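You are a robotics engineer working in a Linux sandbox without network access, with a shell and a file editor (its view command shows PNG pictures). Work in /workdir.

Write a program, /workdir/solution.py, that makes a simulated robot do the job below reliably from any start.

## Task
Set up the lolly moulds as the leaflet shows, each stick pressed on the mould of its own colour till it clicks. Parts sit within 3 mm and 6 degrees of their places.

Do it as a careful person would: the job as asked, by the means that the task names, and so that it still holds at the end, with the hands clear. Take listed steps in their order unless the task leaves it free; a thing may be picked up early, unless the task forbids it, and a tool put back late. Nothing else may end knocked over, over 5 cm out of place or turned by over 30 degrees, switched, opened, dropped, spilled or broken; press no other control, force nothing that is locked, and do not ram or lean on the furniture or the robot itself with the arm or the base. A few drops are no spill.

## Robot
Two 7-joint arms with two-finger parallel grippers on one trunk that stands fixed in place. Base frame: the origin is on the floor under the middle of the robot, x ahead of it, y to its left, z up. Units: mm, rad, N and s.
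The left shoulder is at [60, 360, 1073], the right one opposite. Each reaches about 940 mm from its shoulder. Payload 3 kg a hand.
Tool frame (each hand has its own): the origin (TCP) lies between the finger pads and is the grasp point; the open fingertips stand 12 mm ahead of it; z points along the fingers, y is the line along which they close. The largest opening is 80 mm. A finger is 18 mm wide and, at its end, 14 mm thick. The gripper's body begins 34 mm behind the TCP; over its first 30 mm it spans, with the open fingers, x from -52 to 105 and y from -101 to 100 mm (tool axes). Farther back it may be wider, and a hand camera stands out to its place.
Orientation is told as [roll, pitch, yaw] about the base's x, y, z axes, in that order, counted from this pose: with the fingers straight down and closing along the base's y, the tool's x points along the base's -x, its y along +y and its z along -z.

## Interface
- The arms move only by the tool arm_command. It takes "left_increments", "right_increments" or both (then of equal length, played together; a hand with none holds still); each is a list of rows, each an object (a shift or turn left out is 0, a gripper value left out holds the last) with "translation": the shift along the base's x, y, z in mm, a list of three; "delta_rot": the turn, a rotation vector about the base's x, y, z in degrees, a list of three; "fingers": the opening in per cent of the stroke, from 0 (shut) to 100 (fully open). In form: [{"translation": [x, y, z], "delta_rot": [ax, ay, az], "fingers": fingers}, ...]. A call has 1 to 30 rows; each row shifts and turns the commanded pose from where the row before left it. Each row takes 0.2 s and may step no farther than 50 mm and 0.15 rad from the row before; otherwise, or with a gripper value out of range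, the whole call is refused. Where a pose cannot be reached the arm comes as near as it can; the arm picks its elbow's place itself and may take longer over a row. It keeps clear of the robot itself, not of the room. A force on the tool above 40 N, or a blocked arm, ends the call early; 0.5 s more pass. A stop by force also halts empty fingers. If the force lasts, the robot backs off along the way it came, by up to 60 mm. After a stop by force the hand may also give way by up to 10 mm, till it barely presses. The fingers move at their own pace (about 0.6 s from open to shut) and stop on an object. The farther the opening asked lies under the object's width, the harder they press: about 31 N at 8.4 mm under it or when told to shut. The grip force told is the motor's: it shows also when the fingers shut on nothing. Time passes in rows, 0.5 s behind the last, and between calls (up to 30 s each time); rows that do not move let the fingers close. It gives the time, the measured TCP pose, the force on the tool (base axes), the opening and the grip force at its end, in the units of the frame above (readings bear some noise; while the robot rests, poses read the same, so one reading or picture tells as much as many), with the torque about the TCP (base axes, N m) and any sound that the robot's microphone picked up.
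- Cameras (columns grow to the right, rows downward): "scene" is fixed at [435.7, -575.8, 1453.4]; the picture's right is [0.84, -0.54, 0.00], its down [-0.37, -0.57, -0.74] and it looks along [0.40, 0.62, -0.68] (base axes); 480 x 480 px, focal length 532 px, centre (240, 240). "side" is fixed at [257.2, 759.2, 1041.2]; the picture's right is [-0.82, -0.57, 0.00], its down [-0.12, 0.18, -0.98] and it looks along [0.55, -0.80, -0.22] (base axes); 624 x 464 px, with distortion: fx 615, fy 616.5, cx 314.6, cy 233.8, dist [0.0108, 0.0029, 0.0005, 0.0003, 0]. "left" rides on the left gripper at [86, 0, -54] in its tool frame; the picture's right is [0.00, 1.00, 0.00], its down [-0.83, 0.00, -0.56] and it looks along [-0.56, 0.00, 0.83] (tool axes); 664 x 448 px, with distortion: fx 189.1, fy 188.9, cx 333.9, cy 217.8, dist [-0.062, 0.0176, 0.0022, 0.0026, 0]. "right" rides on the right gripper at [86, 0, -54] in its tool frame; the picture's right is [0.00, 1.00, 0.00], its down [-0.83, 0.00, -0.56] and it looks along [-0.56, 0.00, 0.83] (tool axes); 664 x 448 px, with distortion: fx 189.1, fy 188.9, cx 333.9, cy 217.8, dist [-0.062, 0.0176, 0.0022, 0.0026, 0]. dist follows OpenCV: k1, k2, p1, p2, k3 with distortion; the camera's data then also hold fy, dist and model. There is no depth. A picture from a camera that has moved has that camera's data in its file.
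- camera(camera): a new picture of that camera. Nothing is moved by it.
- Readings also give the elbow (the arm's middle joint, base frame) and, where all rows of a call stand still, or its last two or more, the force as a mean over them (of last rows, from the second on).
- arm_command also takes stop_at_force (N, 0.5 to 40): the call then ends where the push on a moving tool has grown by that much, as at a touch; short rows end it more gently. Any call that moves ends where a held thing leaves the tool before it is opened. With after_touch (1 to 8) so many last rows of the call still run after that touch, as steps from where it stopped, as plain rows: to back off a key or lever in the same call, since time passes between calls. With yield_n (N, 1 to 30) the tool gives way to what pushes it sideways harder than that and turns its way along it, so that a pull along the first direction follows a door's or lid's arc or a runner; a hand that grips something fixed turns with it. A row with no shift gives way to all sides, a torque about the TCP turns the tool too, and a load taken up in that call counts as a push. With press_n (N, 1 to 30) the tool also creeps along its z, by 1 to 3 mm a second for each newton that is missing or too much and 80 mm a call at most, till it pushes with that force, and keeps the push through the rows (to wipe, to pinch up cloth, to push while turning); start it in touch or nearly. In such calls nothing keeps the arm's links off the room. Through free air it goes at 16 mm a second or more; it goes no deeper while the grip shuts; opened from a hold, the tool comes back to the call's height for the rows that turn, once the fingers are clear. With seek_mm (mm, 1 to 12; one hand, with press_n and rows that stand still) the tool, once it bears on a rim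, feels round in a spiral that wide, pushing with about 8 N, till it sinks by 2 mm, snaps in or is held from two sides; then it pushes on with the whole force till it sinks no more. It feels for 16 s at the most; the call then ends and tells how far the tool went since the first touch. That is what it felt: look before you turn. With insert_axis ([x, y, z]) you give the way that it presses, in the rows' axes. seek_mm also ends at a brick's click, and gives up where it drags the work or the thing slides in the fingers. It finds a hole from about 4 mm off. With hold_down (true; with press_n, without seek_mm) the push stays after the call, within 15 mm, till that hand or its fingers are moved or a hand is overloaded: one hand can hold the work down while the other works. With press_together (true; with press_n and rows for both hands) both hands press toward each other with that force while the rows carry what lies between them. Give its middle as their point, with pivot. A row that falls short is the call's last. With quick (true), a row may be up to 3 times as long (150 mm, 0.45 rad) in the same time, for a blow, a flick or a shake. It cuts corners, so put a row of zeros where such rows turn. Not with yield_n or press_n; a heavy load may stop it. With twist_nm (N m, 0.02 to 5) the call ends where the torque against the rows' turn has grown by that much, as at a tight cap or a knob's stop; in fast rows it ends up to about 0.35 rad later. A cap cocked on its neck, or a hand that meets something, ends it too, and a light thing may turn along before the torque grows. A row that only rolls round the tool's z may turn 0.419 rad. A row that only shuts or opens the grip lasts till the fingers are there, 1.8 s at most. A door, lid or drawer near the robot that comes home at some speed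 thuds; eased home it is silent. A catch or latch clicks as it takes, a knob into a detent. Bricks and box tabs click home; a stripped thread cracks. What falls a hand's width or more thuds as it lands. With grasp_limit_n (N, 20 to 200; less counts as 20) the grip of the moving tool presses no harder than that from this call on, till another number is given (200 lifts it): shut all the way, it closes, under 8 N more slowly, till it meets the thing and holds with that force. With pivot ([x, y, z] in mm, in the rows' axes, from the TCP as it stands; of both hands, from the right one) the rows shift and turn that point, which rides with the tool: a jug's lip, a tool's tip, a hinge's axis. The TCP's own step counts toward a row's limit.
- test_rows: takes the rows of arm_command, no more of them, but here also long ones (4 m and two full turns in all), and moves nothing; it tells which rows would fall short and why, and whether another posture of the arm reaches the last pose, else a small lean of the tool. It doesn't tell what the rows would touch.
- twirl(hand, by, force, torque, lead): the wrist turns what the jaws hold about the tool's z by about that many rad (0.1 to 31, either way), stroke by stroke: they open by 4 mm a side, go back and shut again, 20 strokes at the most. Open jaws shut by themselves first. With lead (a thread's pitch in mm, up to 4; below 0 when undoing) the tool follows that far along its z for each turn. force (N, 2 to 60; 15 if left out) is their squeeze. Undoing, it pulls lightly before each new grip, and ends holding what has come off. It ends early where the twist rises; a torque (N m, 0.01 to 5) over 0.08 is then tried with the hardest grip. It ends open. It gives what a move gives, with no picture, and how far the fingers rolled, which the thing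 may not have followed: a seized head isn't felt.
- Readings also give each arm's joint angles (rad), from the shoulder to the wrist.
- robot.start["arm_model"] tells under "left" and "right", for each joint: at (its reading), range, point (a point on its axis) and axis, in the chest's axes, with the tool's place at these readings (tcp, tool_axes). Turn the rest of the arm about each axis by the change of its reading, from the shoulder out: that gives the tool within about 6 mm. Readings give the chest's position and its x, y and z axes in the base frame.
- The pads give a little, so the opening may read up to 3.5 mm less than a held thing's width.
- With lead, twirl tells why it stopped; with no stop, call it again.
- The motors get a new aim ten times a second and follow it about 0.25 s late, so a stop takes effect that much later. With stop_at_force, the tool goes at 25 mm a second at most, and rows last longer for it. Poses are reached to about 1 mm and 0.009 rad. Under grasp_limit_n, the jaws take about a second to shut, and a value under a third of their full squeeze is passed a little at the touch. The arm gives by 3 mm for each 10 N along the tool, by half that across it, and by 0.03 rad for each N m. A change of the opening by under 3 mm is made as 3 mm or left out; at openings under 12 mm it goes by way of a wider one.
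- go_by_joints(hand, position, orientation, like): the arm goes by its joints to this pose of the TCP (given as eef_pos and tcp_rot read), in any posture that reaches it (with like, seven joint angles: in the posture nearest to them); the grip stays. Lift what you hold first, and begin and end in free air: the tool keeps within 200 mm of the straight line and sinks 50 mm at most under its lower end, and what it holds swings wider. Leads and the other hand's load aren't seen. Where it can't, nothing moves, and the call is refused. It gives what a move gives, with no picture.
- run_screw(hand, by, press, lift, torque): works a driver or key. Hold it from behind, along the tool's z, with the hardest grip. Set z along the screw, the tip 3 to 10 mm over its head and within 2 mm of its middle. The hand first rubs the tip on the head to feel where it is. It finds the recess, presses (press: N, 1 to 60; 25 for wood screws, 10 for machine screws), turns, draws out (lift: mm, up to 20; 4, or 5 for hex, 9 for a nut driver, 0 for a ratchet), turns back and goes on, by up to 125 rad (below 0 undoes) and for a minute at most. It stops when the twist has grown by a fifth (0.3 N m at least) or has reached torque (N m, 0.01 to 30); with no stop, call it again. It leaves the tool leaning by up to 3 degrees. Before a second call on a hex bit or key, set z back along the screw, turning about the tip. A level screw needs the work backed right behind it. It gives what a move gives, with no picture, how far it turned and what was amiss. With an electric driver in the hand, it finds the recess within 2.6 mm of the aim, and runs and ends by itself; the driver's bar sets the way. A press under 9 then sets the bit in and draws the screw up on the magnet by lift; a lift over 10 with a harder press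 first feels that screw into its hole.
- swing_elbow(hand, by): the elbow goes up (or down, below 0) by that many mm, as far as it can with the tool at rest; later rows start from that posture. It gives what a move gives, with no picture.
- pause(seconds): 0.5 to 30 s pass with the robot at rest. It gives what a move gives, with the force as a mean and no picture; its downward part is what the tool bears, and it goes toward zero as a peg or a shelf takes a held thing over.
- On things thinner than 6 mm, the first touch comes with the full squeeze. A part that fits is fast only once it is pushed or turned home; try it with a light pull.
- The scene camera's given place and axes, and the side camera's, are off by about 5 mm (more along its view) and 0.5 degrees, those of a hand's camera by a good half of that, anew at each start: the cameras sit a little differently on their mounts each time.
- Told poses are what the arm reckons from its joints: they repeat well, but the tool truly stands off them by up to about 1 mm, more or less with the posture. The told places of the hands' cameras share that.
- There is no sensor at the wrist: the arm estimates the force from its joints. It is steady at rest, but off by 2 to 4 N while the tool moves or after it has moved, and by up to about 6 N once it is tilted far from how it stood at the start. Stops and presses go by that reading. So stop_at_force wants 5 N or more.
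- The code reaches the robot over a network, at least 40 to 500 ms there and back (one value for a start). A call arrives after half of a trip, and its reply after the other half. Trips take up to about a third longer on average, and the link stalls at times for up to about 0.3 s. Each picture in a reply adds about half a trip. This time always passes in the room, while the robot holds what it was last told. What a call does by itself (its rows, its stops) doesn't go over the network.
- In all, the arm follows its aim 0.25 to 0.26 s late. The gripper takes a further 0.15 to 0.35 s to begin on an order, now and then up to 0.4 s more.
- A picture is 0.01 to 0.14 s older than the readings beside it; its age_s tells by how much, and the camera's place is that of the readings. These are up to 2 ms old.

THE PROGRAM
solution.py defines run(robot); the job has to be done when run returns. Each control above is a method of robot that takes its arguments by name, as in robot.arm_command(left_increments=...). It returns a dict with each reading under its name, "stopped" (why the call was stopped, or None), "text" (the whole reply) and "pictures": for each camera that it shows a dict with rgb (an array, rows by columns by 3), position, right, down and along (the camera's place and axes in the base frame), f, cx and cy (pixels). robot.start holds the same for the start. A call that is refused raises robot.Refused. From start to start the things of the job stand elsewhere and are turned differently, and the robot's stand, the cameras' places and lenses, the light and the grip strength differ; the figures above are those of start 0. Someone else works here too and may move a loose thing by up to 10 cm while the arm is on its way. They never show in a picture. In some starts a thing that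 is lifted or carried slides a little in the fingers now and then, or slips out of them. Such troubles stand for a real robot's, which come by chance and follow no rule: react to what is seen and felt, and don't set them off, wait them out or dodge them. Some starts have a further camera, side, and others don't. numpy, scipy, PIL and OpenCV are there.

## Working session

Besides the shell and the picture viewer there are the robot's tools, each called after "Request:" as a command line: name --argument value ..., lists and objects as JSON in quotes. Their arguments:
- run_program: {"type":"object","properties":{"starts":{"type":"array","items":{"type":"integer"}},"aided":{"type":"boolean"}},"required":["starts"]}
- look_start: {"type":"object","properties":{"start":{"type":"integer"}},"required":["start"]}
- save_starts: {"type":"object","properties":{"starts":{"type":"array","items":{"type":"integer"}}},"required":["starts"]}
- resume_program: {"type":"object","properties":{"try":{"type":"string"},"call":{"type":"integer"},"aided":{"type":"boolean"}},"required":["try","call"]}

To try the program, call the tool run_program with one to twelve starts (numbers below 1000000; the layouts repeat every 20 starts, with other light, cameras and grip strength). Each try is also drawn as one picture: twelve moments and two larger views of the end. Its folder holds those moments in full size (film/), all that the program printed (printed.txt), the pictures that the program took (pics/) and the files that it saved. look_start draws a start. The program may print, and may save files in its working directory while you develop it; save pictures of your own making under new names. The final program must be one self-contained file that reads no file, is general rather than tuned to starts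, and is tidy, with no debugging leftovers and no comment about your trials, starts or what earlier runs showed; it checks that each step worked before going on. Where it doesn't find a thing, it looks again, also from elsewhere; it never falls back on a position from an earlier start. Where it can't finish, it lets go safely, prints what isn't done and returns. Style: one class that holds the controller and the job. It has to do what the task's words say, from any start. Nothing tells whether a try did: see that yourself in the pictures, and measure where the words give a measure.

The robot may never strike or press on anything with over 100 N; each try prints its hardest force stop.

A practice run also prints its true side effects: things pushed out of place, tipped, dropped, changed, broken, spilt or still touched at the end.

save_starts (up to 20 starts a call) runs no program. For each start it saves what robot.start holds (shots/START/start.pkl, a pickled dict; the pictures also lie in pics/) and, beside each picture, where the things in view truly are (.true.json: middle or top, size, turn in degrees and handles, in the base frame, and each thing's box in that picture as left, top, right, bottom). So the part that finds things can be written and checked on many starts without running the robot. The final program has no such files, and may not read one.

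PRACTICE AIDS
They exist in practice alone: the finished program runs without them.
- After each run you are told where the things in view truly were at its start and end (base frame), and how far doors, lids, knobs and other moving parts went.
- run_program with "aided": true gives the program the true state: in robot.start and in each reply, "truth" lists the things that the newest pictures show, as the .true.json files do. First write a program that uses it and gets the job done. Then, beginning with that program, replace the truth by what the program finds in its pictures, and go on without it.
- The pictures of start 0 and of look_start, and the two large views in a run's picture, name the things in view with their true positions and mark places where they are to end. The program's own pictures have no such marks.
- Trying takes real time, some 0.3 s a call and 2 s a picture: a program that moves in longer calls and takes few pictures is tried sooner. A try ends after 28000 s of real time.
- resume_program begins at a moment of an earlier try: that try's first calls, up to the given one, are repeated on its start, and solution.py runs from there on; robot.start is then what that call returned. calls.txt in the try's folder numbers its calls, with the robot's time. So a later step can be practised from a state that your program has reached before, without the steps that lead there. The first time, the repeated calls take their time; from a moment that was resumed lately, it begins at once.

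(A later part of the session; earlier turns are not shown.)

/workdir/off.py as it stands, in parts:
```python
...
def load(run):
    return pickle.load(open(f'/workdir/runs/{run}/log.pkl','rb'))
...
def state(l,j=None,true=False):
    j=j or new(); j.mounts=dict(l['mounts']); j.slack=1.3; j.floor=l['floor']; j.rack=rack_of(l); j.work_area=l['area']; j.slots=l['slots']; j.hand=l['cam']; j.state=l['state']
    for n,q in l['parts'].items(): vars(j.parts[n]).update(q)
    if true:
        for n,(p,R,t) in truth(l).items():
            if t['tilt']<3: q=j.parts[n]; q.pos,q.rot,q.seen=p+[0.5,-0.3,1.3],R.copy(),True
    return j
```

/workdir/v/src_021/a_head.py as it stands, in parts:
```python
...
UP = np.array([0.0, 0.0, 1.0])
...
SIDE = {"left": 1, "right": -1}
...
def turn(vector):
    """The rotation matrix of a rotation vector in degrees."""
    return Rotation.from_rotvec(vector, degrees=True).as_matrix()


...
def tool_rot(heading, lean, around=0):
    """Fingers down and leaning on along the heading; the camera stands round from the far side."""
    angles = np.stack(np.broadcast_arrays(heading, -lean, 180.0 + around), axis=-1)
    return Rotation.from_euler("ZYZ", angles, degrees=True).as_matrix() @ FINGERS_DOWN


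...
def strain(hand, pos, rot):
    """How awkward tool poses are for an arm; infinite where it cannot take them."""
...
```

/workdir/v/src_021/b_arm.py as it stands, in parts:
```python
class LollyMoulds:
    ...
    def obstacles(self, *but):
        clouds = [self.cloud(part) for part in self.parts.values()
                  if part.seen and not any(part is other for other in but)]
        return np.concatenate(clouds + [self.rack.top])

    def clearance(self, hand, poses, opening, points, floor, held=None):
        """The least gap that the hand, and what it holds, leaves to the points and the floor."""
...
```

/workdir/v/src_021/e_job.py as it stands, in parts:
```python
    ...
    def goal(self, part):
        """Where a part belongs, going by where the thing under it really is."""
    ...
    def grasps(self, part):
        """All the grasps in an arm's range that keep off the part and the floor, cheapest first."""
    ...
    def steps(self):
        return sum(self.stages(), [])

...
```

```bash
cd /workdir && cat mk.sh ed.py brief.py brief2.py; ls; sed -n 1,200p runs/022_start14/log.txt | cut -c1-220
```

```text
#!/bin/bash
cd /workdir; cat src/[a-z]_*.py > solution.py
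if [ "$1" != final ]; then if [ -n "$1" ]; then sed "/#HOOK/r $1" devtail.py; else cat devtail.py; fi >> solution.py; fi
python -m py_compile solution.py && wc -l solution.py
def sub(f,a,b):
    f={'A':'src/a_head.py','B':'src/b_arm.py','C':'src/c_vision.py','S':'src/d_search.py','J':'src/e_job.py','D':'devtail.py'}[f]
    s=open(f).read(); assert s.count(a)==1,(f,a,s.count(a)); open(f,'w').write(s.replace(a,b))
def between(f,a,z,b):
    """replace from the start of a up to (not including) z"""
    f={'A':'src/a_head.py','B':'src/b_arm.py','C':'src/c_vision.py','S':'src/d_search.py','J':'src/e_job.py','D':'devtail.py'}[f]
    s=open(f).read(); assert s.count(a)==1,(f,a,s.count(a)); i=s.index(a); k=s.index(z,i+len(a)); open(f,'w').write(s[:i]+b+s[k:])
import sys,re,numpy as np
for r in sys.argv[1:]:
    print('=====',r)
    for l in open(f'runs/{r}/log.txt'):
        l=l.rstrip(); show=True
        m=re.search(r'(?:plate|mould|stick|stand) \[\s*([-\d. ]+)\]',l); e=np.array(m.group(1).split(),float) if m else np.zeros(3)
        big=np.abs(e).max()>2.2
        s=re.findall(r'([01]\.\d\d)/(\d+)',l); low=s and float(s[-1][0])<0.75
        if '  follow' in l: show='False' in l or big or low or float(l.split()[-1])>2.5
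        elif '  grip' in l: show='True' in l or big or low
        elif '  seat' in l: show='False' in l or big or low
        elif 'cmd snap' in l or 'as was asked' in l: show=False
        elif 'press (True' in l: show=False
        elif 'PLAN' in l: show='lean 0 goal' not in l or float(l.split()[-1][:-1])>9
        elif 'park' in l: show=False
        elif re.search(r'\]    \w',l): show=big or low or 'False' in l
        if show: print(l[:175])
import sys,re
for r in sys.argv[1:]:
    print('=====',r); last=None
    for l in open(f'runs/{r}/log.txt'):
        if re.search(r'DROP|SAFE|study|WAY|NOT F|real|ASIDE',l) or ('PLAN' in l and 'lean 0 goal' not in l) or ('seat' in l and 'False' in l):
            l=re.sub(r" lost: \[\]|RuntimeError: |['\[\],]",'',l.rstrip()); l=re.sub(r' +',' ',l)
            print(l[:150])
__pycache__
base.py
brief.py
brief2.py
cs.py
devtail.py
e1.py
e2.py
e3.py
e4.py
e5.py
e6.py
e7.py
e8.py
ed.py
h_drop.py
h_survey.py
ik.py
m1.py
mk.sh
mkres.py
off.py
pics
rs.py
runs
shots
solution.py
src
start0
summ.py
t1.py
t10.py
t11.py
t12.py
t13.py
t14.py
t15.py
t16.py
t17.py
t18.py
t19.py
t2.py
t20.py
t3.py
t4.py
t5.py
t6.py
t7.py
t8.py
t9.py
v
vt.py
[8] park left 6.3s [-0.202, 0.216, 0.157, 2.063, -0.038, 0.602, -3.166] clock: 7.5 left_eef_pos: [691.5, 390.7, 
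[17] park right 6.6s [-0.11, 0.218, 0.063, 2.061, -0.012, 0.606, -3.183] clock: 16.7 left_eef_pos: [691.4, 390.9,
[27] park left 3.2s [-0.421, 0.227, 0.382, 2.066, -0.124, 0.602, -3.11] clock: 27.2 left_eef_pos: [690.1, 389.8,
[56] park right 21.8s [-0.382, 0.225, 0.34, 2.068, -0.103, 0.604, -3.122] clock: 56.2 left_eef_pos: [690.1, 389.3,
[89] park left 11.4s [-0.339, 0.222, 0.297, 2.066, -0.084, 0.602, -3.14] clock: 89.2 left_eef_pos: [690.5, 390.4,
[111] mounts {'left': ([0.8, -1.4, -3.7], [0.28, -0.29, 0.15]), 'right': ([0.4, -2.8, 5.8], [0.21, -0.31, -0.01])} floor 730.2
[111]    plate [ 0.8 -0.6 -0.2] lean 0.0/0 yaw -0.1 s1.00/1435 True
[111]    stand [-0.5 -1.6  0.3] yaw 0.14 s0.99/552 True
[111]    red mould [ 0.9 -0.3  0.1] lean 0.0/0 s0.94/460 True
[111]    orange mould [ 0.8 -0.3  0.1] lean 0.0/0 s0.99/692 True
[111]    yellow mould [ 0.6 -0.5  0.4] lean 0.0/0 s0.98/702 True
[111]    green mould [ 0.8 -0.2 -0.1] lean 0.0/0 s0.93/584 True
[111]    blue mould [ 0.7 -0.3  0.2] lean 0.0/0 s0.99/600 True
[111]    purple mould [ 0.7 -0.3  0.3] lean 0.0/0 s0.98/720 True
[111]    red stick [ 0.1 -0.8  0.3] lean 0.0/0 s1.00/330 True
[111]    orange stick [ 0.1 -0.7  0.6] lean 0.0/0 s1.00/366 True
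[111]    yellow stick [-0.6 -1.4  0.9] lean 0.0/0 s0.93/230 True
[111]    green stick [ 0.1 -1.2  0.6] lean 0.0/0 s0.98/322 True
[111]    blue stick [-0.7 -0.5  0.6] lean 0.0/0 s1.00/341 True
[111]    purple stick [-0.7 -0.8  0.8] lean 0.0/0 s1.00/326 True
[116] map 16 ['pobgyr']
[118] map 17 ['pobgyr']
[125] park right 6.5s [-0.374, 0.223, 0.332, 2.066, -0.094, 0.607, -3.133] clock: 124.7 left_eef_pos: [690.7, 390.0
[125] PLAN plate [686. 312. 730.] lean 0 goal left [23, 0, 22] open 66 roll -176 tilt 22 5.2s
[127]   follow 18 True plate [ 0.9 -0.6 -0.1] lean 0.0/0 yaw -0.1 s0.99/202 moved 0.1
[129]   follow 19 True plate [ 0.7 -0.5  0. ] lean 0.0/0 yaw -0.1 s0.98/167 moved 0.2
[132]   follow 20 True plate [ 0.7 -0.6  0.2] lean 0.0/0 yaw -0.1 s0.87/141 moved 0.2
[136]   grip 21 plate [0.6 0.2 0.2] lean 0.2/0 yaw -0.1 s0.87/141 False chg 0.4 0.79/139 [-8.7  0.2 20.8] 21.9 w50.0
[141]   grip 22 plate [ 0.2 -0.4 -0.7] lean 0.2/0 yaw 0.0 s0.87/141 False chg 0.2 0.80/140 [-8.6  0.3 20.6] 21.9 w50.0
[141]   follow 22 True stand [ 0.3 -0.4  0.2] yaw -0.07 s1.00/70 moved 1.4
[146]   grip 23 plate [ 0.4 -0.9  1. ] lean 0.0/0 yaw 0.0 s0.87/141 False chg 0.1 0.81/139 [-8.7  0.2 20.7] 21.9 w50.0
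[149]    cmd None stopped in row 7 (left hand): the force on the tool changed by as much as was asked; the c [786.4  33.3 788.9] [0.1, 0.8, -0.2]
[152]   seat 24 True plate [ 0.2 -0.4  0.2] lean 0.0/0 yaw 0.2 s0.98/196 off [0. 0. 0.]
[152] PLAN purple mould [798. 222. 730.] lean 0 goal left [57, 0, 28] open 52 roll -134 tilt 28 1.0s
[156]   follow 25 True purple mould [ 0.7 -0.2  0.3] lean 0.0/0 s1.00/94 moved 0.9
[158]   follow 26 True purple mould [ 0.8 -0.3  0.3] lean 0.0/0 s0.97/71 moved 0.2
[160]   follow 27 True purple mould [ 0.7 -0.4  0.4] lean 0.0/0 s0.97/62 moved 0.1
[165]   grip 28 purple mould [ 0.4 -0.3 -0.2] lean 0.1/0 s0.97/62 False chg 0.4 0.97/93 [-27.2   0.2  49.7] 28.0 w37.6
[170]   grip 29 purple mould [ 0.1 -0.3  0.7] lean 0.2/0 s0.97/62 False chg 0.2 0.88/93 [-27.2   0.2  49.6] 28.0 w37.6
[170]   follow 29 True plate [ 0.5 -0.7  0.3] lean 0.0/0 yaw 0.1 s0.98/97 moved 0.4
[174]   grip 30 purple mould [ 0.3 -0.6  1.3] lean 0.2/1 s0.97/62 False chg 0.2 0.87/93 [-27.    0.2  49.7] 28.0 w37.6
[178]    cmd None stopped in row 13 (left hand): the force on the tool changed by as much as was asked; the  [822.9 -30.2 795.4] [3.0, 1.6, 0.9]
[181]   seat 31 True purple mould [ 0.6 -0.5  0.2] lean 0.0/0 s1.00/75 off [0.5 0.3 0. ]
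[181] PLAN orange mould [798. 293. 730.] lean 0 goal left [57, 0, 22] open 52 roll -140 tilt 22 1.8s
[186]   follow 32 True orange mould [ 0.6 -0.3  0.2] lean 0.0/0 s0.96/94 moved 0.1
[188]   follow 33 False orange mould [ 83.6 -27.3   0.2] lean 0.0/0 s0.00/93 moved 0.0
[222]   study 39 True orange mould [ 0.2 -0.1  0.1] lean 0.0/0 s1.00/281 lost: []
[222] PLAN blue mould [868. 292. 730.] lean 0 goal left [57, 0, 22] open 52 roll -136 tilt 22 1.1s
[230]   follow 40 True blue mould [ 0.6 -0.3  0.2] lean 0.0/0 s1.00/85 moved 0.5
[231]   follow 41 True blue mould [ 0.5 -0.4  0.3] lean 0.0/0 s0.97/66 moved 0.1
[234]   follow 42 True blue mould [ 0.8 -0.3  0.4] lean 0.0/0 s0.98/63 moved 0.3
[238]   grip 43 blue mould [0.5 0.2 0.6] lean 0.1/0 s0.98/63 False chg 0.4 1.00/64 [-21.1   0.2  52.6] 22.0 w37.2
[242]   grip 44 blue mould [ 0.4 -0.2  1.4] lean 0.2/0 s0.98/63 False chg 0.4 0.91/87 [-21.2   0.2  53. ] 22.0 w37.2
[242]   follow 44 True plate [ 0.5 -0.4  0.3] lean 0.0/0 yaw 0.0 s0.92/103 moved 0.7
[246]   grip 45 blue mould [ 0.3 -0.5  0.3] lean 0.2/0 s0.98/63 False chg 0.2 0.88/90 [-21.    0.2  53. ] 22.0 w37.2
[250]    cmd None stopped in row 13 (left hand): the force on the tool changed by as much as was asked; the  [820.7  96.5 795.3] [0.4, 0.8, 0.5]
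[254]   seat 46 True blue mould [ 0.8 -0.4  0.4] lean 0.0/0 s0.99/73 off [-0.2 -0.2  0. ]
[254] PLAN orange mould [714. 320. 730.] lean 0 goal left [57, 0, 15] open 52 roll -179 tilt 15 1.8s
[258]   follow 47 True orange mould [ 0.3 -0.   0.1] lean 0.0/0 s1.00/94 moved 0.5
[260]   follow 48 True orange mould [-0.4 -0.   0.2] lean 0.0/0 s1.00/94 moved 0.7
[262]   follow 49 True orange mould [-0.1 -0.1  0.3] lean 0.0/0 s0.99/94 moved 0.4
[267]   grip 50 orange mould [0.1 0.2 0.4] lean 0.0/0 s0.99/94 False chg 0.4 0.91/94 [-14.4   0.2  55. ] 15.1 w37.8
[267] ASIDE [700. 310. 787.] [  -1.  -15.    0. -178.]
[269]   grip 51 orange mould [-0.1 -0.4  0.6] lean 0.1/0 s0.99/94 False chg 0.3 0.96/94 [-14.1   0.2  54.9] 15.1 w37.8
[286]   study 54 True orange mould [ 0.8 -0.3  0.4] lean 0.0/0 s1.00/278 lost: []
[286] PLAN orange mould [701. 309. 730.] lean 0 goal left [57, 0, 15] open 52 roll -175 tilt 15 2.0s
[297]   follow 55 True orange mould [ 0.8 -0.3  0.4] lean 0.0/0 s1.00/94 moved 0.1
[299]   follow 56 True orange mould [ 0.6 -0.3  0.5] lean 0.0/0 s1.00/94 moved 0.2
[301]   follow 57 True orange mould [ 1.  -0.3  0.5] lean 0.0/0 s0.98/94 moved 0.3
[306]   grip 58 orange mould [ 0.7 -0.5 -0.3] lean 0.1/0 s0.98/94 False chg 0.4 0.94/94 [-14.    0.1  55.3] 14.9 w37.8
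[306] ASIDE [699. 310. 787.] [  -1.  -15.    0. -178.]
[308]   grip 59 orange mould [0.8 0.  0.9] lean 0.5/0 s0.98/94 False chg 0.2 0.93/94 [-14.2   0.2  55.2] 14.9 w37.8
[325]   study 62 True orange mould [ 0.3 -0.2  0.3] lean 0.0/0 s1.00/279 lost: []
[325] PLAN orange mould [699. 311. 730.] lean 0 goal left [57, 0, 15] open 52 roll -181 tilt 15 2.5s
[335]   follow 63 True orange mould [ 0.3 -0.3  0.3] lean 0.0/0 s0.99/94 moved 0.1
[337]   follow 64 True orange mould [ 0.3 -0.3  0.3] lean 0.0/0 s1.00/94 moved 0.0
[339]   follow 65 True orange mould [ 0.1 -0.3  0.4] lean 0.0/0 s0.95/94 moved 0.2
[344]   grip 66 orange mould [0.1 0.3 0.3] lean 0.1/0 s0.95/94 False chg 0.3 0.94/94 [-15.2   0.2  54.2] 15.4 w37.6
[344] ASIDE [700. 310. 786.] [  -1.  -15.    0. -178.]
[346]   grip 67 orange mould [ 0.4 -0.4  0.9] lean 0.1/0 s0.95/94 False chg 0.2 0.94/94 [-15.1   0.3  54.4] 15.4 w37.6
[363]   study 70 True orange mould [ 0.2 -0.7  0.5] lean 0.0/0 s1.00/282 lost: []
[363] PLAN orange mould [701. 310. 730.] lean 0 goal left [57, 0, 22] open 52 roll -175 tilt 22 3.7s
[374]   follow 71 True orange mould [ 0.2 -0.6  0.5] lean 0.0/0 s1.00/94 moved 0.1
[376]   follow 72 True orange mould [ 0.3 -0.6  0.5] lean 0.0/0 s1.00/94 moved 0.1
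[378]   follow 73 True orange mould [ 0.5 -0.9  0.6] lean 0.0/0 s0.97/93 moved 0.4
[383]   grip 74 orange mould [ 0.7 -0.1  0.9] lean 0.0/0 s0.97/93 False chg 0.2 0.91/94 [-21.1   0.1  53.4] 21.9 w37.8
[383] ASIDE [700. 310. 788.] [  -0.  -22.    0. -176.]
[386]   grip 75 orange mould [ 0.4 -0.4  0.3] lean 0.0/0 s0.97/93 False chg 0.1 0.95/93 [-21.2   0.2  53.3] 21.9 w37.8
[402]   study 78 True orange mould [ 0.6 -0.3  0.3] lean 0.0/0 s1.00/278 lost: []
[402] PLAN orange mould [700. 310. 730.] lean 0 goal left [57, 0, 22] open 52 roll -175 tilt 22 3.9s
[414]   follow 79 True orange mould [ 0.5 -0.3  0.3] lean 0.0/0 s1.00/94 moved 0.1
[416]   follow 80 True orange mould [ 0.9 -0.5  0.4] lean 0.0/0 s1.00/94 moved 0.5
[418]   follow 81 True orange mould [ 0.6 -0.5  0.5] lean 0.0/0 s0.94/94 moved 0.3
[423]   grip 82 orange mould [ 1.3 -0.1  0.4] lean 0.1/0 s0.94/94 False chg 0.4 0.93/94 [-21.9   0.2  52. ] 22.2 w37.6
[423] ASIDE [701. 310. 787.] [  -0.  -22.    0. -175.]
[426]   grip 83 orange mould [ 0.7 -0.8  0.4] lean 0.1/0 s0.94/94 False chg 0.1 0.90/94 [-21.9   0.1  52. ] 22.2 w37.6
[442]   study 86 True orange mould [ 0.5 -0.6  0.2] lean 0.0/0 s1.00/279 lost: []
[442] PLAN orange mould [699. 310. 730.] lean 0 goal left [57, 0, 22] open 52 roll -175 tilt 22 3.7s
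[454]   follow 87 True orange mould [ 0.7 -0.4  0.2] lean 0.0/0 s1.00/94 moved 0.3
[456]   follow 88 True orange mould [ 0.2 -0.4  0.3] lean 0.0/0 s1.00/94 moved 0.5
[458]   follow 89 True orange mould [ 0.2 -0.6  0.3] lean 0.0/0 s0.93/94 moved 0.2
[462]   grip 90 orange mould [ 0.  -0.5  0.2] lean 0.1/0 s0.93/94 False chg 0.4 0.90/94 [-21.3   0.2  52.3] 22.0 w37.6
[462] ASIDE [700. 310. 787.] [  -0.  -22.    0. -176.]
[465]   grip 91 orange mould [ 0.3 -0.3  0.4] lean 0.0/0 s0.93/94 False chg 0.1 0.93/94 [-21.1   0.2  52.2] 22.0 w37.6
[468]    cmd None stopped in row 6 (left hand): the force on the tool changed by as much as was asked; the c [700.8 309.6 786.9] [1.8, 0.5, 1.4]
[482]   study 94 True orange mould [ 0.6 -0.9  0.3] lean 0.0/0 s1.00/277 lost: []
[482] PLAN orange mould [701. 309. 730.] lean 0 goal left [57, 0, 22] open 52 roll -174 tilt 22 4.1s
[494]   follow 95 True orange mould [ 0.7 -0.8  0.3] lean 0.0/0 s1.00/94 moved 0.1
[496]   follow 96 True orange mould [ 0.6 -0.9  0.3] lean 0.0/0 s1.00/94 moved 0.1
[498]   follow 97 True orange mould [ 0.5 -1.   0.4] lean 0.0/0 s0.96/94 moved 0.2
[503]   grip 98 orange mould [ 0.4 -0.3  0.5] lean 0.1/0 s0.96/94 False chg 0.2 0.88/94 [-20.9   0.1  51.9] 22.1 w37.2
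[503] ASIDE [700. 310. 786.] [  -0.  -22.    0. -175.]
[505]   grip 99 orange mould [0.8 0.  0.5] lean 0.1/0 s0.96/94 False chg 0.2 0.91/94 [-20.8   0.   51.9] 22.1 w37.2
[522]   study 102 True orange mould [0.3 0.2 0.2] lean 0.0/0 s1.00/282 lost: []
[522] PLAN orange mould [700. 310. 730.] lean 0 goal left [57, 0, 22] open 52 roll -175 tilt 22 3.8s
[534]   follow 103 True orange mould [ 0.4 -0.1  0.3] lean 0.0/0 s1.00/94 moved 0.3
[536]   follow 104 True orange mould [ 0.2 -0.   0.3] lean 0.0/0 s1.00/94 moved 0.2
[538]   follow 105 True orange mould [ 0.4 -0.   0.4] lean 0.0/0 s0.93/94 moved 0.2
[543]   grip 106 orange mould [ 1.1 -0.   0.7] lean 0.1/0 s0.93/94 False chg 0.2 0.90/94 [-21.7   0.1  53.2] 21.8 w37.6
[543] ASIDE [700. 310. 788.] [  -0.  -22.    0. -176.]
[546]   grip 107 orange mould [ 1.3 -0.6  0.3] lean 0.1/0 s0.93/94 False chg 0.2 0.91/94 [-21.7   0.2  53.1] 21.8 w37.6
[562]   study 110 True orange mould [ 0.8 -0.2  0.4] lean 0.0/0 s1.00/278 lost: []
[562] PLAN orange mould [700. 310. 730.] lean 0 goal left [57, 0, 15] open 52 roll -182 tilt 15 2.3s
[573]   follow 111 True orange mould [ 1.2 -0.1  0.4] lean 0.0/0 s1.00/94 moved 0.4
[575]   follow 112 True orange mould [ 1.  -0.2  0.5] lean 0.0/0 s1.00/94 moved 0.2
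[577]   follow 113 True orange mould [ 1.1 -0.3  0.5] lean 0.0/0 s0.97/94 moved 0.2
[582]   grip 114 orange mould [ 0.6 -0.1  0.5] lean 0.2/0 s0.97/94 False chg 0.3 0.96/93 [-14.4   0.1  54.6] 14.9 w37.6
[582] ASIDE [700. 310. 787.] [  -0.  -15.    0. -177.]
[584]   grip 115 orange mould [ 1.5 -0.4  0.9] lean 0.1/0 s0.97/94 False chg 0.1 0.93/94 [-14.4   0.2  54.5] 14.9 w37.6
[601]   study 118 True orange mould [ 1.1 -0.5  0.1] lean 0.0/0 s0.99/279 lost: []
[601] PLAN orange mould [700. 309. 730.] lean 0 goal left [57, 0, 22] open 52 roll -182 tilt 22 4.2s
[613]   follow 119 True orange mould [ 1.1 -0.7  0.1] lean 0.0/0 s1.00/94 moved 0.2
[614]   follow 120 True orange mould [ 0.7 -0.4  0.1] lean 0.0/0 s1.00/94 moved 0.5
[617]   follow 121 True orange mould [ 0.8 -0.4  0.2] lean 0.0/0 s0.93/94 moved 0.2
[622]   grip 122 orange mould [ 0.4 -0.9  0.7] lean 0.0/0 s0.93/94 False chg 0.3 0.91/94 [-21.2   0.   52.6] 21.8 w37.6
[622] ASIDE [700. 310. 787.] [  -2.  -22.    0. -180.]
[624]   grip 123 orange mould [ 0.7 -0.2  0.9] lean 0.0/0 s0.93/94 False chg 0.2 0.91/94 [-21.1   0.1  52.5] 21.8 w37.6
[641]   study 126 True orange mould [ 0.8 -0.5  0.4] lean 0.0/0 s1.00/281 lost: []
[641] PLAN orange mould [701. 309. 730.] lean 0 goal left [57, 0, 22] open 52 roll -181 tilt 22 4.0s
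[654]   follow 127 True orange mould [ 0.7 -0.4  0.4] lean 0.0/0 s1.00/94 moved 0.1
[655]   follow 128 True orange mould [ 0.8 -0.4  0.4] lean 0.0/0 s1.00/94 moved 0.1
[658]   follow 129 True orange mould [ 1.  -0.5  0.5] lean 0.0/0 s0.91/94 moved 0.3
[663]   grip 130 orange mould [1.1 0.6 0. ] lean 0.2/0 s0.91/94 False chg 0.3 0.90/94 [-20.7   0.2  52.5] 22.0 w37.6
[663] ASIDE [700. 310. 787.] [  -1.  -22.    0. -180.]
[665]   grip 131 orange mould [1.4 0.  0.9] lean 0.0/0 s0.91/94 False chg 0.0 0.91/94 [-20.7   0.2  52.5] 22.0 w37.6
[682]   study 134 True orange mould [1.  0.2 0.4] lean 0.0/0 s1.00/277 lost: []
[682] PLAN orange mould [699. 310. 730.] lean 0 goal left [57, 0, 15] open 52 roll -175 tilt 15 1.8s
[692]   follow 135 True orange mould [1.3 0.3 0.4] lean 0.0/0 s1.00/94 moved 0.4
[694]   follow 136 True orange mould [1.5 0.3 0.4] lean 0.0/0 s1.00/94 moved 0.1
[696]   follow 137 True orange mould [1.4 0.1 0.4] lean 0.0/0 s0.98/94 moved 0.2
[701]   grip 138 orange mould [0.5 0.4 0.7] lean 0.1/0 s0.98/94 False chg 0.3 0.90/94 [-15.1   0.2  55.3] 15.0 w37.8
[701] DROP orange mould 4
[708] SAFE RuntimeError: the orange mould left the fingers
[712] park left 3.2s [-1.096, 0.447, 1.107, 2.04, -0.604, 0.695, -2.793] clock: 711.8 left_eef_pos: [690.1, 390.2
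[743]   study 144 True orange mould [ 0.6 -0.3 -0.2] lean 85.1/85 s0.96/224 lost: []
[743] PLAN orange mould [741. 167. 744.] lean 85 goal left [57, 0, -36] open 52 roll -169 tilt 49 5.7s
[756]   follow 145 True orange mould [ 0.8 -0.2 -0.4] lean 85.5/85 s0.97/94 moved 0.3
[758]   follow 146 True orange mould [ 0.6 -0.3 -0.4] lean 85.4/85 s1.00/54 moved 0.3
[761]   follow 147 True orange mould [ 0.4 -0.4 -0.3] lean 85.3/85 s1.00/54 moved 0.2
[766]   grip 148 orange mould [ 0.1 -0.1  0.5] lean 85.2/85 s1.00/54 False chg 0.2 0.96/49 [33.8  0.1 46.6] 36.5 w36.8
[766] ASIDE [701. 235. 788.] [ -15.   33.    0. -144.]
[772]   grip 149 orange mould [ 0.8 -0.5  0.3] lean 0.3/0 s1.00/54 False chg 0.2 0.93/45 [33.7  0.  46.5] 36.5 w36.8
[791]   study 152 True orange mould [ 1.1 -0.5  0.2] lean 0.0/0 s1.00/278 lost: []
[791] PLAN green mould [798. 363. 730.] lean 0 goal left [57, 0, 22] open 52 roll -177 tilt 22 1.0s
[800]   follow 153 True green mould [ 0.7 -0.1  0.4] lean 0.0/0 s0.95/88 moved 0.4
[802]   follow 154 True green mould [0.7 0.  0.5] lean 0.0/0 s0.95/74 moved 0.1
[804]   follow 155 True green mould [ 0.5 -0.2  0.5] lean 0.0/0 s0.95/73 moved 0.3
[809]   grip 156 green mould [0.7 0.3 0.8] lean 0.0/0 s0.95/73 False chg 0.2 0.98/90 [-21.3   0.1  52.7] 22.0 w37.8
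[813]   grip 157 green mould [ 0.7 -0.7  0.4] lean 0.3/0 s0.95/73 False chg 0.2 0.88/93 [-21.1   0.2  52.7] 22.0 w37.8
[813]   follow 157 True plate [ 0.3 -0.8  0.4] lean 0.0/0 yaw 0.2 s0.96/172 moved 0.9
[818]   grip 158 green mould [ 1.  -0.7  1.1] lean 0.3/0 s0.95/73 False chg 0.1 0.89/93 [-21.    0.2  52.6] 22.0 w37.8
[822]    cmd None stopped in row 12 (left hand): the force on the tool changed by as much as was asked; the  [748.9 -30.1 795.5] [2.3, -0.9, 0.1]
[825]   seat 159 True green mould [ 0.5 -0.5  0.4] lean 0.0/0 s0.95/75 off [-0.1  0.3  0. ]
[825] PLAN yellow mould [867. 223. 730.] lean 0 goal left [57, 0, 22] open 52 roll -178 tilt 22 0.7s
[828]   follow 160 True yellow mould [ 0.7 -0.2  0.5] lean 0.0/0 s1.00/94 moved 0.3
[830]   follow 161 True yellow mould [ 0.6 -0.2  0.5] lean 0.0/0 s1.00/94 moved 0.1
[833]   follow 162 True yellow mould [ 0.7 -0.2  0.6] lean 0.0/0 s0.98/94 moved 0.1
[838]   grip 163 yellow mould [ 0.5 -0.4  0.3] lean 0.1/0 s0.98/94 False chg 0.2 0.90/94 [-21.    0.1  51.8] 21.8 w37.2
[841]   grip 164 yellow mould [ 0.8 -0.3  0.6] lean 0.2/0 s0.98/94 False chg 0.3 0.90/94 [-20.8   0.4  51.7] 21.8 w37.2
[841]   follow 164 True plate [ 0.  -0.5  0.3] lean 0.0/0 yaw 0.2 s0.93/131 moved 0.4
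[846]   grip 165 yellow mould [ 0.9 -0.7  0.3] lean 0.2/0 s0.98/94 False chg 0.2 0.86/81 [-20.7   0.3  51.6] 21.8 w37.2
[850]    cmd None stopped in row 12 (left hand): the force on the tool changed by as much as was asked; the  [749.7  32.5 794.3] [2.6, 0.3, -0.5]
[853]   seat 166 True yellow mould [ 0.5 -0.1  0.3] lean 0.0/0 s1.00/77 off [-1.3 -0.4  0. ]
[853] PLAN red mould [868. 363. 730.] lean 0 goal left [57, 0, 22] open 52 roll -182 tilt 22 0.5s
[857]   follow 167 True red mould [ 0.8 -0.3  0.2] lean 0.0/0 s1.00/83 moved 0.1
[858]   follow 168 True red mould [ 0.8 -0.1  0.3] lean 0.0/0 s1.00/66 moved 0.1
[861]   follow 169 True red mould [ 0.8 -0.   0.4] lean 0.0/0 s1.00/63 moved 0.1
[866]   grip 170 red mould [0.9 0.2 0.1] lean 0.1/0 s1.00/63 False chg 0.2 0.91/64 [-21.7   0.1  51.9] 22.2 w37.6
[866] DROP red mould 8
[873] SAFE RuntimeError: the red mould left the fingers
[878] park left 3.5s [-0.998, 0.374, 0.993, 2.049, -0.485, 0.667, -2.871] clock: 877.6 left_eef_pos: [689.5, 390.0
[910]   study 176 True red mould [ 0.9 -0.1  0.2] lean 45.8/46 s0.96/210 lost: []
[910] PLAN red mould [744. 103. 764.] lean 46 goal left [20, 8, -52] open 42 roll -25 tilt 6 13.1s
[922]   follow 177 True red mould [ 0.9 -0.2  0.1] lean 45.9/46 s0.98/46 moved 0.2
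[924]   follow 178 True red mould [1.2 0.1 0.4] lean 45.4/46 s0.93/46 moved 0.5
[927]   follow 179 True red mould [0.7 0.3 0.4] lean 45.4/46 s1.00/16 moved 0.5
[932]   grip 180 red mould [ 2.5 -1.3  1.4] lean 45.5/46 s1.00/16 True chg 2.8 0.73/30 [13.5 -0.  19.4] 51.5 w31.6
[932] ASIDE [834. 248. 752.] [  -8.  -33.    0. -179.]
[939]   grip 181 red mould [-1.1 -1.  -3.1] lean 81.3/85 s1.00/16 True chg 4.7 0.81/27 [12.2  0.2 24. ] 47.7 w31.6
[957]   study 184 True red mould [ 0.8 -0.3 -0.6] lean 84.8/85 s0.97/203 lost: []
```

```bash
cd /workdir && cat off.py t18.py devtail.py h_drop.py mkres.py
```

```text
"""offline harness"""
import pickle,numpy as np,cv2,time
from vt import tool,save
def source():
    import glob
    return ''.join(open(f).read() for f in sorted(glob.glob('/workdir/src/[a-z]_*.py')))
G={}; open('v/off_src.py','w').write(source()); exec(compile(source(),'v/off_src.py','exec'),G); globals().update({k:v for k,v in G.items() if not k.startswith('__')})
def new():
    return LollyMoulds(Record(start={}))
def view(j,l):
    h=l['cam']; return j.make_view(h,l['pic'],tool(l['state'],h),l['state'][h+'_width'])
def truth(l):
    T={}
    for t in l['reply'].get('truth',[]):
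        n=t['name']; c=np.array(t['centre'],float)
        if n=='holed lolly plate': T['plate']=(c-[0,0,14],turn(UP*(t['yaw']+90)),t)
        elif 'lolly mould' in n and n.split()[0] in COLOURS: T[n.replace('lolly ','')]=(c-[0,0,33],np.eye(3),t)
        elif 'lolly stick' in n: T[n.replace('lolly ','')]=(c+[0,0,5.0],np.eye(3),t)
    T['stand']=(np.array([785,33,730.]),np.eye(3),{'tilt':0})
    return T
def settruth(j,l):
    for n,(p,R,t) in truth(l).items(): q=j.parts[n]; q.pos,q.rot,q.seen=p.copy(),R.copy(),True
def draw(j,v,parts,s=2,reach=2,edges=True):
    im=cv2.resize(v.picture['rgb'][:380],None,fx=s,fy=s,interpolation=cv2.INTER_CUBIC)
    m=cv2.resize(v.clear,None,fx=s,fy=s); im[(m>0.2)&(m<0.8)]=(0,255,255)
    for q in parts:
        ch,cr=j.outline(q,v)
        if len(ch)<4: continue
        e=j.find_edges(q,v,ch,cr,reach); uv=j.project(v,j.fine[q.kind].place[ch]@q.rot.T+q.pos)
        for a,n,o,w in zip(uv,e.normal,e.offset,e.weight):
            c=(0,255,0) if w>0.2 and abs(o)<1.2 else (255,0,255)
            cv2.circle(im,tuple(np.int32((a*s+(s-1)/2)*16)),16,c,-1,cv2.LINE_AA,4)
    return im
def up(q,s=(50,50,50,.02,.02,30)): return (q.pos.copy(),q.rot.copy(),np.eye(3),np.array(s,float))
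def load(run):
    return pickle.load(open(f'/workdir/runs/{run}/log.pkl','rb'))
def rack_of(l):
    if isinstance(l['rack'],dict): return Record(**l['rack'])
    r=l['rack']
    if not len(r): return new().rack
    c,sd,yaw=cv2.minAreaRect(np.float32(r[:,:2])); pos=np.r_[c,r[0,2]]
    holes=np.array([[x,y,pos[2]] for x in (714,796) for y in (-175,-247,-319)])+[c[0]-755,c[1]+247,0]
    return Record(pos=pos,rot=turn(UP*yaw),shape=[('box',0,0,l['floor']-pos[2],-5.5,sd[0]/2,sd[1]/2)],top=r,holes=holes)
def state(l,j=None,true=False):
    j=j or new(); j.mounts=dict(l['mounts']); j.slack=1.3; j.floor=l['floor']; j.rack=rack_of(l); j.work_area=l['area']; j.slots=l['slots']; j.hand=l['cam']; j.state=l['state']
    for n,q in l['parts'].items(): vars(j.parts[n]).update(q)
    if true:
        for n,(p,R,t) in truth(l).items():
            if t['tilt']<3: q=j.parts[n]; q.pos,q.rot,q.seen=p+[0.5,-0.3,1.3],R.copy(),True
    return j
from off import *
import off
L=load('016_start11'); l=L[170]
j=state(l); q=j.parts['orange stick']; print(q.pos,q.rot[:,2]); j.parts['blue stick'].seen=False
j.use=lambda h:None; j.can_reach=lambda *a:True
for arm in (708,714,720):
    G['ARM_LENGTH']=arm
    gs=j.grasps(q); pts=j.obstacles(q); gaps=[j.room_for(g,pts) for g in gs]
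    o=np.argsort(gaps)[::-1][:4]
    print(arm,len(gs),[(gs[k].hand,gs[k].style,round(gaps[k],1),round(float(np.linalg.norm(swing_and_roll(gs[k].hand,*gs[k].tool)[0])))) for k in o])


# ---- development harness
import pickle, time, traceback
def true_pose(t):
    n=t['name']; c=np.array(t['centre'],float)
    if n=='holed lolly plate': return 'plate',c,14.0
    if 'lolly mould' in n and n.split()[0] in COLOURS: return n.replace('lolly ',''),c,33.0
    if 'lolly stick' in n: return n.replace('lolly ',''),c,-5.0
class Dev(LollyMoulds):
    def __init__(s,robot):
        super().__init__(robot); s.f=open('log.txt','w'); s.pics=[]; s.T={}; s.calls=0; s.t0=time.time()
    def say(s,*a): print(f"[{s.state['clock']:.0f}]",*a,file=s.f,flush=True)
    def err(s,p):
        if p.name=='stand': return f"stand {np.round(p.pos-[785,33,730],1)} yaw {turn_of(p.rot)[2]:.2f} s{p.support:.2f}/{p.due}"
        if p.name not in s.T: return f'{p.name} {p.pos.round(1)} lean {lean_of(p):.1f} s{p.support:.2f}/{p.due}'
        c,h,t=s.T[p.name]
        y=f" yaw {(turn_of(p.rot)[2]-t['yaw'])%180-90:.1f}" if p.kind=='plate' else ''
        return f"{p.name} {np.round(p.pos+h*p.rot[:,2]-c,1)} lean {lean_of(p):.1f}/{t['tilt']}{y} s{p.support:.2f}/{p.due}"
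    def look(s):
        r=s.robot.camera(camera=s.hand); pic=r['pictures'][s.hand]
        for t in r.get('truth',[]):
            q=true_pose(t)
            if q: s.T[q[0]]=(q[1],q[2],t)
        import copy
        s.pics.append(dict(cam=s.hand,pic=pic,state={k:v for k,v in s.state.items() if k not in('pictures','truth')},reply={'truth':r.get('truth',[])},tag='',parts=copy.deepcopy(s.parts),mounts=dict(s.mounts),floor=s.floor,rack=vars(s.rack),area=s.work_area,slots=s.slots))
        return s.make_view(s.hand,pic,s.tool(),s.width())
    def command(s,rows,**k):
        try: return super().command(rows,**k)
        finally:
            if s.state['stopped'] or s.state.get('heard'): s.say('   cmd',s.state.get('heard'),str(s.state['stopped'])[:90],s.tool()[0],s.state[s.hand+'_contact_force'])
    def survey(s):
        super().survey(); s.say('mounts',{h:(m[0].round(1).tolist(),turn_of(m[1]).round(2).tolist()) for h,m in s.mounts.items()},'floor',round(s.floor,1))
        for p in s.parts.values(): s.say('  ',s.err(p),p.seen)
    def maps_in(s,v):
        r=super().maps_in(v); s.say('map',len(s.pics)-1,[''.join(c[0] for c in m) for m in r]); return r
    def plan_grasp(s,p,pu):
        t=time.time(); g=super().plan_grasp(p,pu)
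        if not g: s.say('PLAN',p.name,p.pos.round(),f'lean {lean_of(p):.0f} NONE {time.time()-t:.1f}s'); return g
        sw,ro=swing_and_roll(g.hand,*g.tool)
        s.say('PLAN',p.name,p.pos.round(),f'lean {lean_of(p):.0f}',pu[0],g.hand,[x if isinstance(x,str) else int(x) for x in g.style],'open',g.opening,f'roll {ro:.0f} tilt {np.linalg.norm(sw):.0f} {time.time()-t:.1f}s'); return g
    def in_the_way(s,p):
        t=time.time(); r=super().in_the_way(p); s.say('WAY',p.name,[q.name for q in r],f'{time.time()-t:.1f}s'); return r
    def find_again(s,p):
        super().find_again(p)
        if not p.seen: s.say('NOT FOUND',p.name)
    def follow(s,p,v):
        b=p.pos; r=super().follow(p,v); s.say('  follow',len(s.pics)-1,r,s.err(p),f'moved {np.linalg.norm(p.pos-b):.1f}'); return r
    def check_grip(s,v,**k):
        b=s.held.pos; r=super().check_grip(v,**k); s.say('  grip',len(s.pics)-1,s.err(s.held.part),f'{r} chg {np.linalg.norm(s.held.pos-b):.1f} {s.last}',s.held.pos.round(1),f'{angle_between(s.held.rot[:,2],-UP):.1f} w{s.width()}'); return r
    def confirmed(s,p):
        s.last=f'{p.support:.2f}/{p.due}'; return super().confirmed(p)
    def press(s,pose):
        r=super().press(pose); s.say('  press',r,(s.tool()[0]-pose[0]).round(1),s.state[s.hand+'_contact_force']); return r
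    def park(s):
        h=s.hand; t=s.state['clock']; super().park()
        if h: s.say('park',h,f"{s.state['clock']-t:.1f}s",s.state[h+'_joint angles'],s.state['text'][:40].replace('\n',' '))
    def check_seat(s,p,v):
        super().check_seat(p,v); s.say('  seat',len(s.pics)-1,s.in_place(p),s.err(p),'off',(p.pos-s.goal(p)[0]).round(1))
    def study(s,p):
        super().study(p); s.say('  study',len(s.pics)-1,p.seen,s.err(p),'lost:',[q.name for q in s.parts.values() if not q.seen])
    def put_aside(s,pose):
        s.say('ASIDE',pose[0].round(),np.round(np.r_[swing_and_roll(s.hand,*pose)])); super().put_aside(pose)
    def unhook(s):
        r=super().unhook(); s.say('UNHOOK',r[0].round(),f'lean {lean_of(s.held.part):.0f}',s.state[s.hand+'_contact_force']); return r
    def make_safe(s):
        s.say('SAFE',traceback.format_exc()[-200:].split('\n')[-2]); super().make_safe()
#HOOK
def run(robot):
    d=Dev(robot)
    try: d.run()
    finally:
        d.say('real',round(time.time()-d.t0),'pics',len(d.pics))
        for p in d.pics: p['parts']={n:vars(q) for n,q in p['parts'].items()}
        pickle.dump(d.pics,open('log.pkl','wb'))
    DROP=None
    def put_in_place(s,pose):
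        if s.DROP is None:
            s.drng=np.random.default_rng(int(abs(s.robot.start['left_eef_pos'][0])*10)+1); names=[n for n in s.parts if n!='stand']
            st=s.drng.choice(names[7:],2,replace=False); s.gap=st[0]
            s.DROP=set(s.drng.choice(names[1:7],2,replace=False))|set(st)|({'plate'} if s.drng.random()<.3 else set())
        s.armed=s.held.part.name in s.DROP; s.DROP.discard(s.held.part.name); super().put_in_place(pose)
    armed=False
    def rows_through(s,poses,step,ts):
        rows=super().rows_through(poses,step,ts)
        if s.armed and s.held and step==40:
            s.armed=False; k=int(s.drng.uniform(.1,1)*len(rows))
            if s.held.part.name==s.gap:
                rows=super().rows_through(poses,10,ts); k=int(np.abs(s.tool()[0][1]+np.cumsum([r['translation'][1] for r in rows])+107).argmin()); rows=rows[:k+1]+[{}]*2; k+=2
            rows=rows[:k+1]; rows[k]={**rows[k],'fingers':min(100,(s.width()+14)/.8)}; s.dropping=True; s.say('DROP',s.held.part.name,k)
        return rows
    dropping=False
    def move(s,*a,**k):
        try: r=super().move(*a,**k)
        except RuntimeError: s.dropping=False; raise
        if s.dropping:
            s.dropping=False; s.robot.pause(seconds=1); s.grip(0)
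        return r
"""mkres.py RUN PIC N [extra hook]: build solution.py that resumes after picture PIC with the controller's state"""
from off import *
import sys,base64,os
run,i,n=sys.argv[1],int(sys.argv[2]),int(sys.argv[3]); L=load(run); l=L[i]
j=state(l)
for q in L[:24]: view(j,q)
parts=L[min(i+1,len(L)-1)]['parts'] if os.environ.get('NEXT') else l['parts']
S=dict(parts=parts,mounts=l['mounts'],floor=l['floor'],rack=vars(j.rack),area=l['area'],slots=l['slots'],hand=l['cam'],whites=j.whites)
blob=base64.b64encode(pickle.dumps(S)).decode()
hook=f'''    def survey(s):
        import base64
        S=pickle.loads(base64.b64decode("{blob}"))
        for n,q in S['parts'].items(): vars(s.parts[n]).update(q)
        s.mounts,s.floor,s.rack,s.work_area,s.slots,s.hand,s.whites,s.slack=S['mounts'],S['floor'],Record(**S['rack']),S['area'],S['slots'],S['hand'],S['whites'],1.3
        s.state=s.robot.pause(seconds=0.5)
        {os.environ.get('PRE','pass')}
    def read_leaflet(s): pass
    N=0
    def advance(s):
        s.N+=1
        return s.N<={n} and super().advance()
'''
if len(sys.argv)>4: hook+=open(sys.argv[4]).read()
open('v/h_res.py','w').write(hook); os.system('./mk.sh v/h_res.py')
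c=[x.split()[0] for x in open(f'runs/{run}/calls.txt') if 'camera' in x]
print('call',c[i])
```

```bash
cd /workdir && sed -n 28,55p src/d_search.py; cat t15.py; nproc; free -g
```

```text
            at = np.unravel_index(best.argmax(), best.shape)
            places.append((grid[at].astype(float), float(yaws[at])))
            best[np.linalg.norm((grid - grid[at]) * [1, 1, 0.5], axis=-1) < 40] = 0
        return places

    def rate(self, part, views, middles, rots):
        """For many poses at once: how much of the outline has paint inside and none outside."""
        edges = self.coarse[part.kind]
        origins = middles - rots[:, :, 2] * MIDDLE[part.kind]
        probes = np.stack([edges.place - 3.5 * edges.out, edges.place + 5 * edges.out])
        probes = (probes[:, None] @ rots.transpose(0, 2, 1) + origins[:, None]).astype(np.float32)
        score = 0
        for view in views:
            eye = ((self.camera_pose(view)[0] - origins)[:, None] @ rots)[:, 0]
            face, wall = (eye @ n.T > (edges.place * n).sum(1) for n in (edges.face, edges.wall))
            usable = self.usable(part.kind, edges, rots, face, wall & (part.kind not in FLAT))
            soft = cv2.GaussianBlur(self.painted(view, part.paint), (0, 0), 1.2)
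            inner, outer = self.sample(np.dstack([soft, view.clear]), self.project(view, probes))
            merit = (1.5 * inner[..., 0] - outer[..., 0] - 0.5) * inner[..., 1] * outer[..., 1]
            score += (merit * usable) @ edges.length
        return score

    def climb(self, part, views, middle, rot, spreads):
        """A random search round a pose that narrows step by step."""
        middles, rots = middle[None], rot[None]
        for count, scale in ((700, 1), (300, 0.4), (200, 0.25), (200, 0.15), (150, 0.08)):
            parents = self.rng.integers(len(middles), size=count)
            noise = self.rng.normal(size=(count, 6)) * np.minimum(
"""coverage of grasp planning for fallen parts"""
from off import *
import sys
rng=np.random.default_rng(int(sys.argv[2]))
l=pickle.load(open('v/s6.pkl','rb'))[154]
slots=l['slots']; homes={n:q['home'] for n,q in l['parts'].items()}
def scene(k):
    j=state(l); j.hand='left'; j.can_reach=lambda *a:True; j.use=lambda h:None
    j.stand.pos=np.array([785,33,730.]); j.stand.rot=np.eye(3); j.plate.pos=j.stand.pos+36*UP; j.plate.rot=np.eye(3)
    for i,p in enumerate(j.steps()):
        p.seen=True; p.failed_grasps=[]; p.tries=0; p.clicked=i<k and p.kind=='stick'
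        if i: p.rot=np.eye(3); p.pos=j.goal(p)[0] if i<k else homes[p.name].copy()
    return j
def inside(j,p):
    c=j.fine[p.kind].place@p.rot.T+p.pos
    for o in j.parts.values():
        if o is not p and depth_in(without_holes(o.kind) if o.kind!='plate' else [('box',0,0,-36,5,67,112),('box',0,0,5,28,7,25)],(c-o.pos)@o.rot).max()>-0.5: return True
    lo,hi=j.rack.min(0),j.rack.max(0)
    return ((c[:,:2]>lo[:2]).all(1)&(c[:,:2]<hi[:2]).all(1)&(c[:,2]<hi[2]-.5)).any()
res=[]
kind=sys.argv[1]
for n in range(int(sys.argv[3])):
    k=rng.integers(1,7)+(6 if kind=='stick' else 0); j=scene(k); p=j.steps()[k]; g=j.goal(p)[0]
    while True:
        s=rng.uniform(0,1)**2; xy=p.home[:2]*(1-s)+g[:2]*s+rng.normal(size=2)*25
        if len(sys.argv)>4: xy=rng.uniform(*eval(sys.argv[4]))
        p.rot=turn(UP*rng.uniform(0,360))@turn([0,85 if kind=='mould' else 115,0])
        ok=False
        lo,hi=j.rack.min(0),j.rack.max(0)
        z=hi[2] if (xy>lo[:2]).all() and (xy<hi[:2]).all() else 771 if (abs(xy-[785,33])<[67,112]).all() else 730
        p.pos=np.r_[xy,z]-MIDDLE[kind]*p.rot[:,2]*[1,1,0]-UP*(j.fine[kind].place@p.rot[2]).min()
        if not inside(j,p): break
    t=time.time(); gr=j.plan_grasp(p,PURPOSES); t1=time.time()-t
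    w=None if gr else [q.name for q in j.in_the_way(p)]
    print(k,xy.round(),round(z),gr and [x if isinstance(x,str) else int(x) for x in gr.style],gr and round(j.room_for(gr,j.obstacles(p)),1),w,f'{t1:.0f}s {time.time()-t-t1:.0f}s',flush=True)
    if not gr and not w:
        gs=j.grasps(p); pts=j.obstacles(p); gaps=np.array([j.room_for(g,pts) for g in gs])
        print('     heading',np.degrees(np.arctan2(p.rot[1,2],p.rot[0,2])).round(),'n',len(gs),'endwise',sum(len(g.style)==4 for g in gs),'best',gaps.max().round(1),gs[gaps.argmax()].style,gs[gaps.argmax()].tool[1][:,2].round(2))
        g=gs[gaps.argmax()]; loc=(pts-g.tool[0])@g.tool[1]; d=gap_to_boxes(hand_boxes(g.opening),loc); print('     at',pts[d.argmin()].round(),loc[d.argmin()].round(),d.min().round(1))
2
               total        used        free      shared  buff/cache   available
Mem:               3           0           3           0           0           3
Swap:              0           0           0
```

```bash
cd /workdir && cat > t21.py <<'E'
"""placing a mould between two seated ones"""
from off import *
L=load('022_start14'); l=L[47]
j=state(l); q=j.parts['orange mould']; j.use=lambda h:None; j.can_reach=lambda *a:True
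pts=j.obstacles(q); goal=j.goal(q); print(goal[0])
seen=set()
for g in j.grasps(q):
    if g.hand!='left' or g.style in seen or g.opening!=52 : continue
    seen.add(g.style)
    spins=turn(np.outer(np.arange(0,360,6),UP)); rots=spins@g.rot.T; places=goal[0]-rots@g.pos
    for hand in SIDE:
        c=strain(hand,places,rots); ok=np.isfinite(c)
        gaps=np.array([j.clearance(hand,[(places[k]+UP*r,rots[k]) for r in (0,20,45)],g.width+12,pts,j.floor-2) for k in range(60)])
        rank=np.argsort(np.argsort(c))
        print(g.style,hand,'reach',ok.sum(),[(int(round(np.degrees(np.arctan2(rots[k,1,1],rots[k,0,1])))),round(gaps[k],1),int(rank[k])) for k in np.flatnonzero(ok) if gaps[k]>0.5],'best any',gaps.max().round(1))
E
python t21.py
```

```text
[821.2890719   33.73748967 738.35387536]
(57, 0, 22) left reach 14 [(-124, np.float64(1.0), 4)] best any 1.3
(57, 0, 22) right reach 1 [] best any 1.3
(57, 0, 28) left reach 15 [(-52, np.float64(0.9), 14)] best any 0.9
(57, 0, 28) right reach 10 [(-52, np.float64(0.9), 3)] best any 0.9
(57, 0, 15) left reach 11 [(-124, np.float64(2.6), 3), (-118, np.float64(1.9), 2)] best any 2.8
(57, 0, 15) right reach 0 [] best any 2.8
(57, 0, 34) left reach 15 [] best any -0.3
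(57, 0, 34) right reach 11 [] best any -0.3
(57, 0, 8) left reach 0 [] best any 3.7
(57, 0, 8) right reach 0 [] best any 3.7
(57, 0, 42) left reach 15 [] best any -1.5
(57, 0, 42) right reach 12 [] best any -1.5
(57, 0, 0) left reach 0 [] best any 4.7
(57, 0, 0) right reach 0 [] best any 4.7
```

```bash
cd /workdir && cat > t22.py <<'E'
"""placing each mould as the last of all"""
from off import *
L=load('022_start14'); l=L[47]
j=state(l); j.use=lambda h:None; j.can_reach=lambda *a:True
for p in j.steps()[1:7]: p.pos,p.rot=j.goal(p)
for q in j.steps()[1:7]:
    pts=j.obstacles(q); goal=j.goal(q); print(goal[0].round())
    for height in (57,61):
      for extra in (12,8):
        out=[]
        for lean in (8,15,22,28,34,42):
            R=tool_rot(0,lean); hp=R.T@(-height*UP)
            spins=turn(np.outer(np.arange(0,360,6),UP)); rots=spins@R; places=goal[0]-rots@hp
            c=strain('left',places,rots)
            gaps=[j.clearance('left',[(places[k]+UP*r,rots[k]) for r in (0,20,45)],37.6+extra,pts,j.floor-2) for k in np.flatnonzero(np.isfinite(c))]
            out.append(round(float(max(gaps,default=-9)),1))
        print('   ',height,extra,out)
E
python t22.py; ls start0/pics v | head -80
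```

```text
[822. -29. 738.]
    57 12 [-9.0, -9.0, 2.5, 8.4, 5.3, 1.3]
    57 8 [-9.0, -9.0, 2.5, 6.9, 5.3, 1.3]
    61 12 [-9.0, -9.0, 8.7, 9.8, 8.0, 4.0]
    61 8 [-9.0, -9.0, 8.7, 9.8, 8.0, 4.0]
[821.  34. 738.]
    57 12 [-9.0, 2.4, 2.1, 0.8, -1.0, -2.2]
    57 8 [-9.0, 2.4, 2.1, 0.8, -1.0, -2.2]
    61 12 [-9.0, 3.5, 3.6, 2.7, 1.3, 0.5]
    61 8 [-9.0, 4.3, 3.6, 2.7, 1.3, 0.5]
[821.  97. 738.]
    57 12 [5.4, 9.4, 8.9, 8.5, 5.4, 3.6]
    57 8 [5.4, 9.5, 7.9, 6.9, 5.8, 3.6]
    61 12 [11.0, 12.4, 11.4, 9.8, 8.1, 4.2]
    61 8 [11.0, 12.1, 11.0, 9.8, 8.1, 5.6]
[750. -30. 738.]
    57 12 [10.1, 9.4, 8.6, 8.9, 8.3, 8.3]
    57 8 [10.1, 9.3, 8.1, 7.0, 7.5, 7.4]
    61 12 [13.5, 12.4, 11.3, 10.1, 10.9, 9.3]
    61 8 [13.5, 12.1, 10.9, 10.1, 10.9, 9.3]
[749.  33. 738.]
    57 12 [2.9, 2.7, 1.6, 0.8, -1.0, -3.4]
    57 8 [3.5, 2.7, 1.6, 0.8, -1.0, -1.8]
    61 12 [3.4, 3.7, 2.6, 1.9, 0.6, -0.8]
    61 8 [4.6, 4.2, 3.0, 1.9, 0.6, -0.8]
[749.  96. 738.]
    57 12 [10.7, 9.3, 8.5, 7.0, 8.2, 8.3]
    57 8 [10.5, 9.6, 8.0, 7.0, 6.7, 7.3]
    61 12 [14.2, 12.3, 10.2, 9.8, 9.2, 8.8]
    61 8 [14.0, 12.2, 10.5, 9.8, 9.6, 9.4]
start0/pics:
000_left.json
000_left.png
000_right.json
000_right.png
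000_scene.json
000_scene.png
000_side.json
000_side.png

v:
a.png
b.png
c1.txt
c2.txt
final_021.py
h_res.py
leaf0.png
mounts.pkl
off_src.py
s6.pkl
scene0.png
scene1.png
scene2.png
scene3.png
side0.png
src_013
src_016
src_021
sv_020_start117.pkl
```

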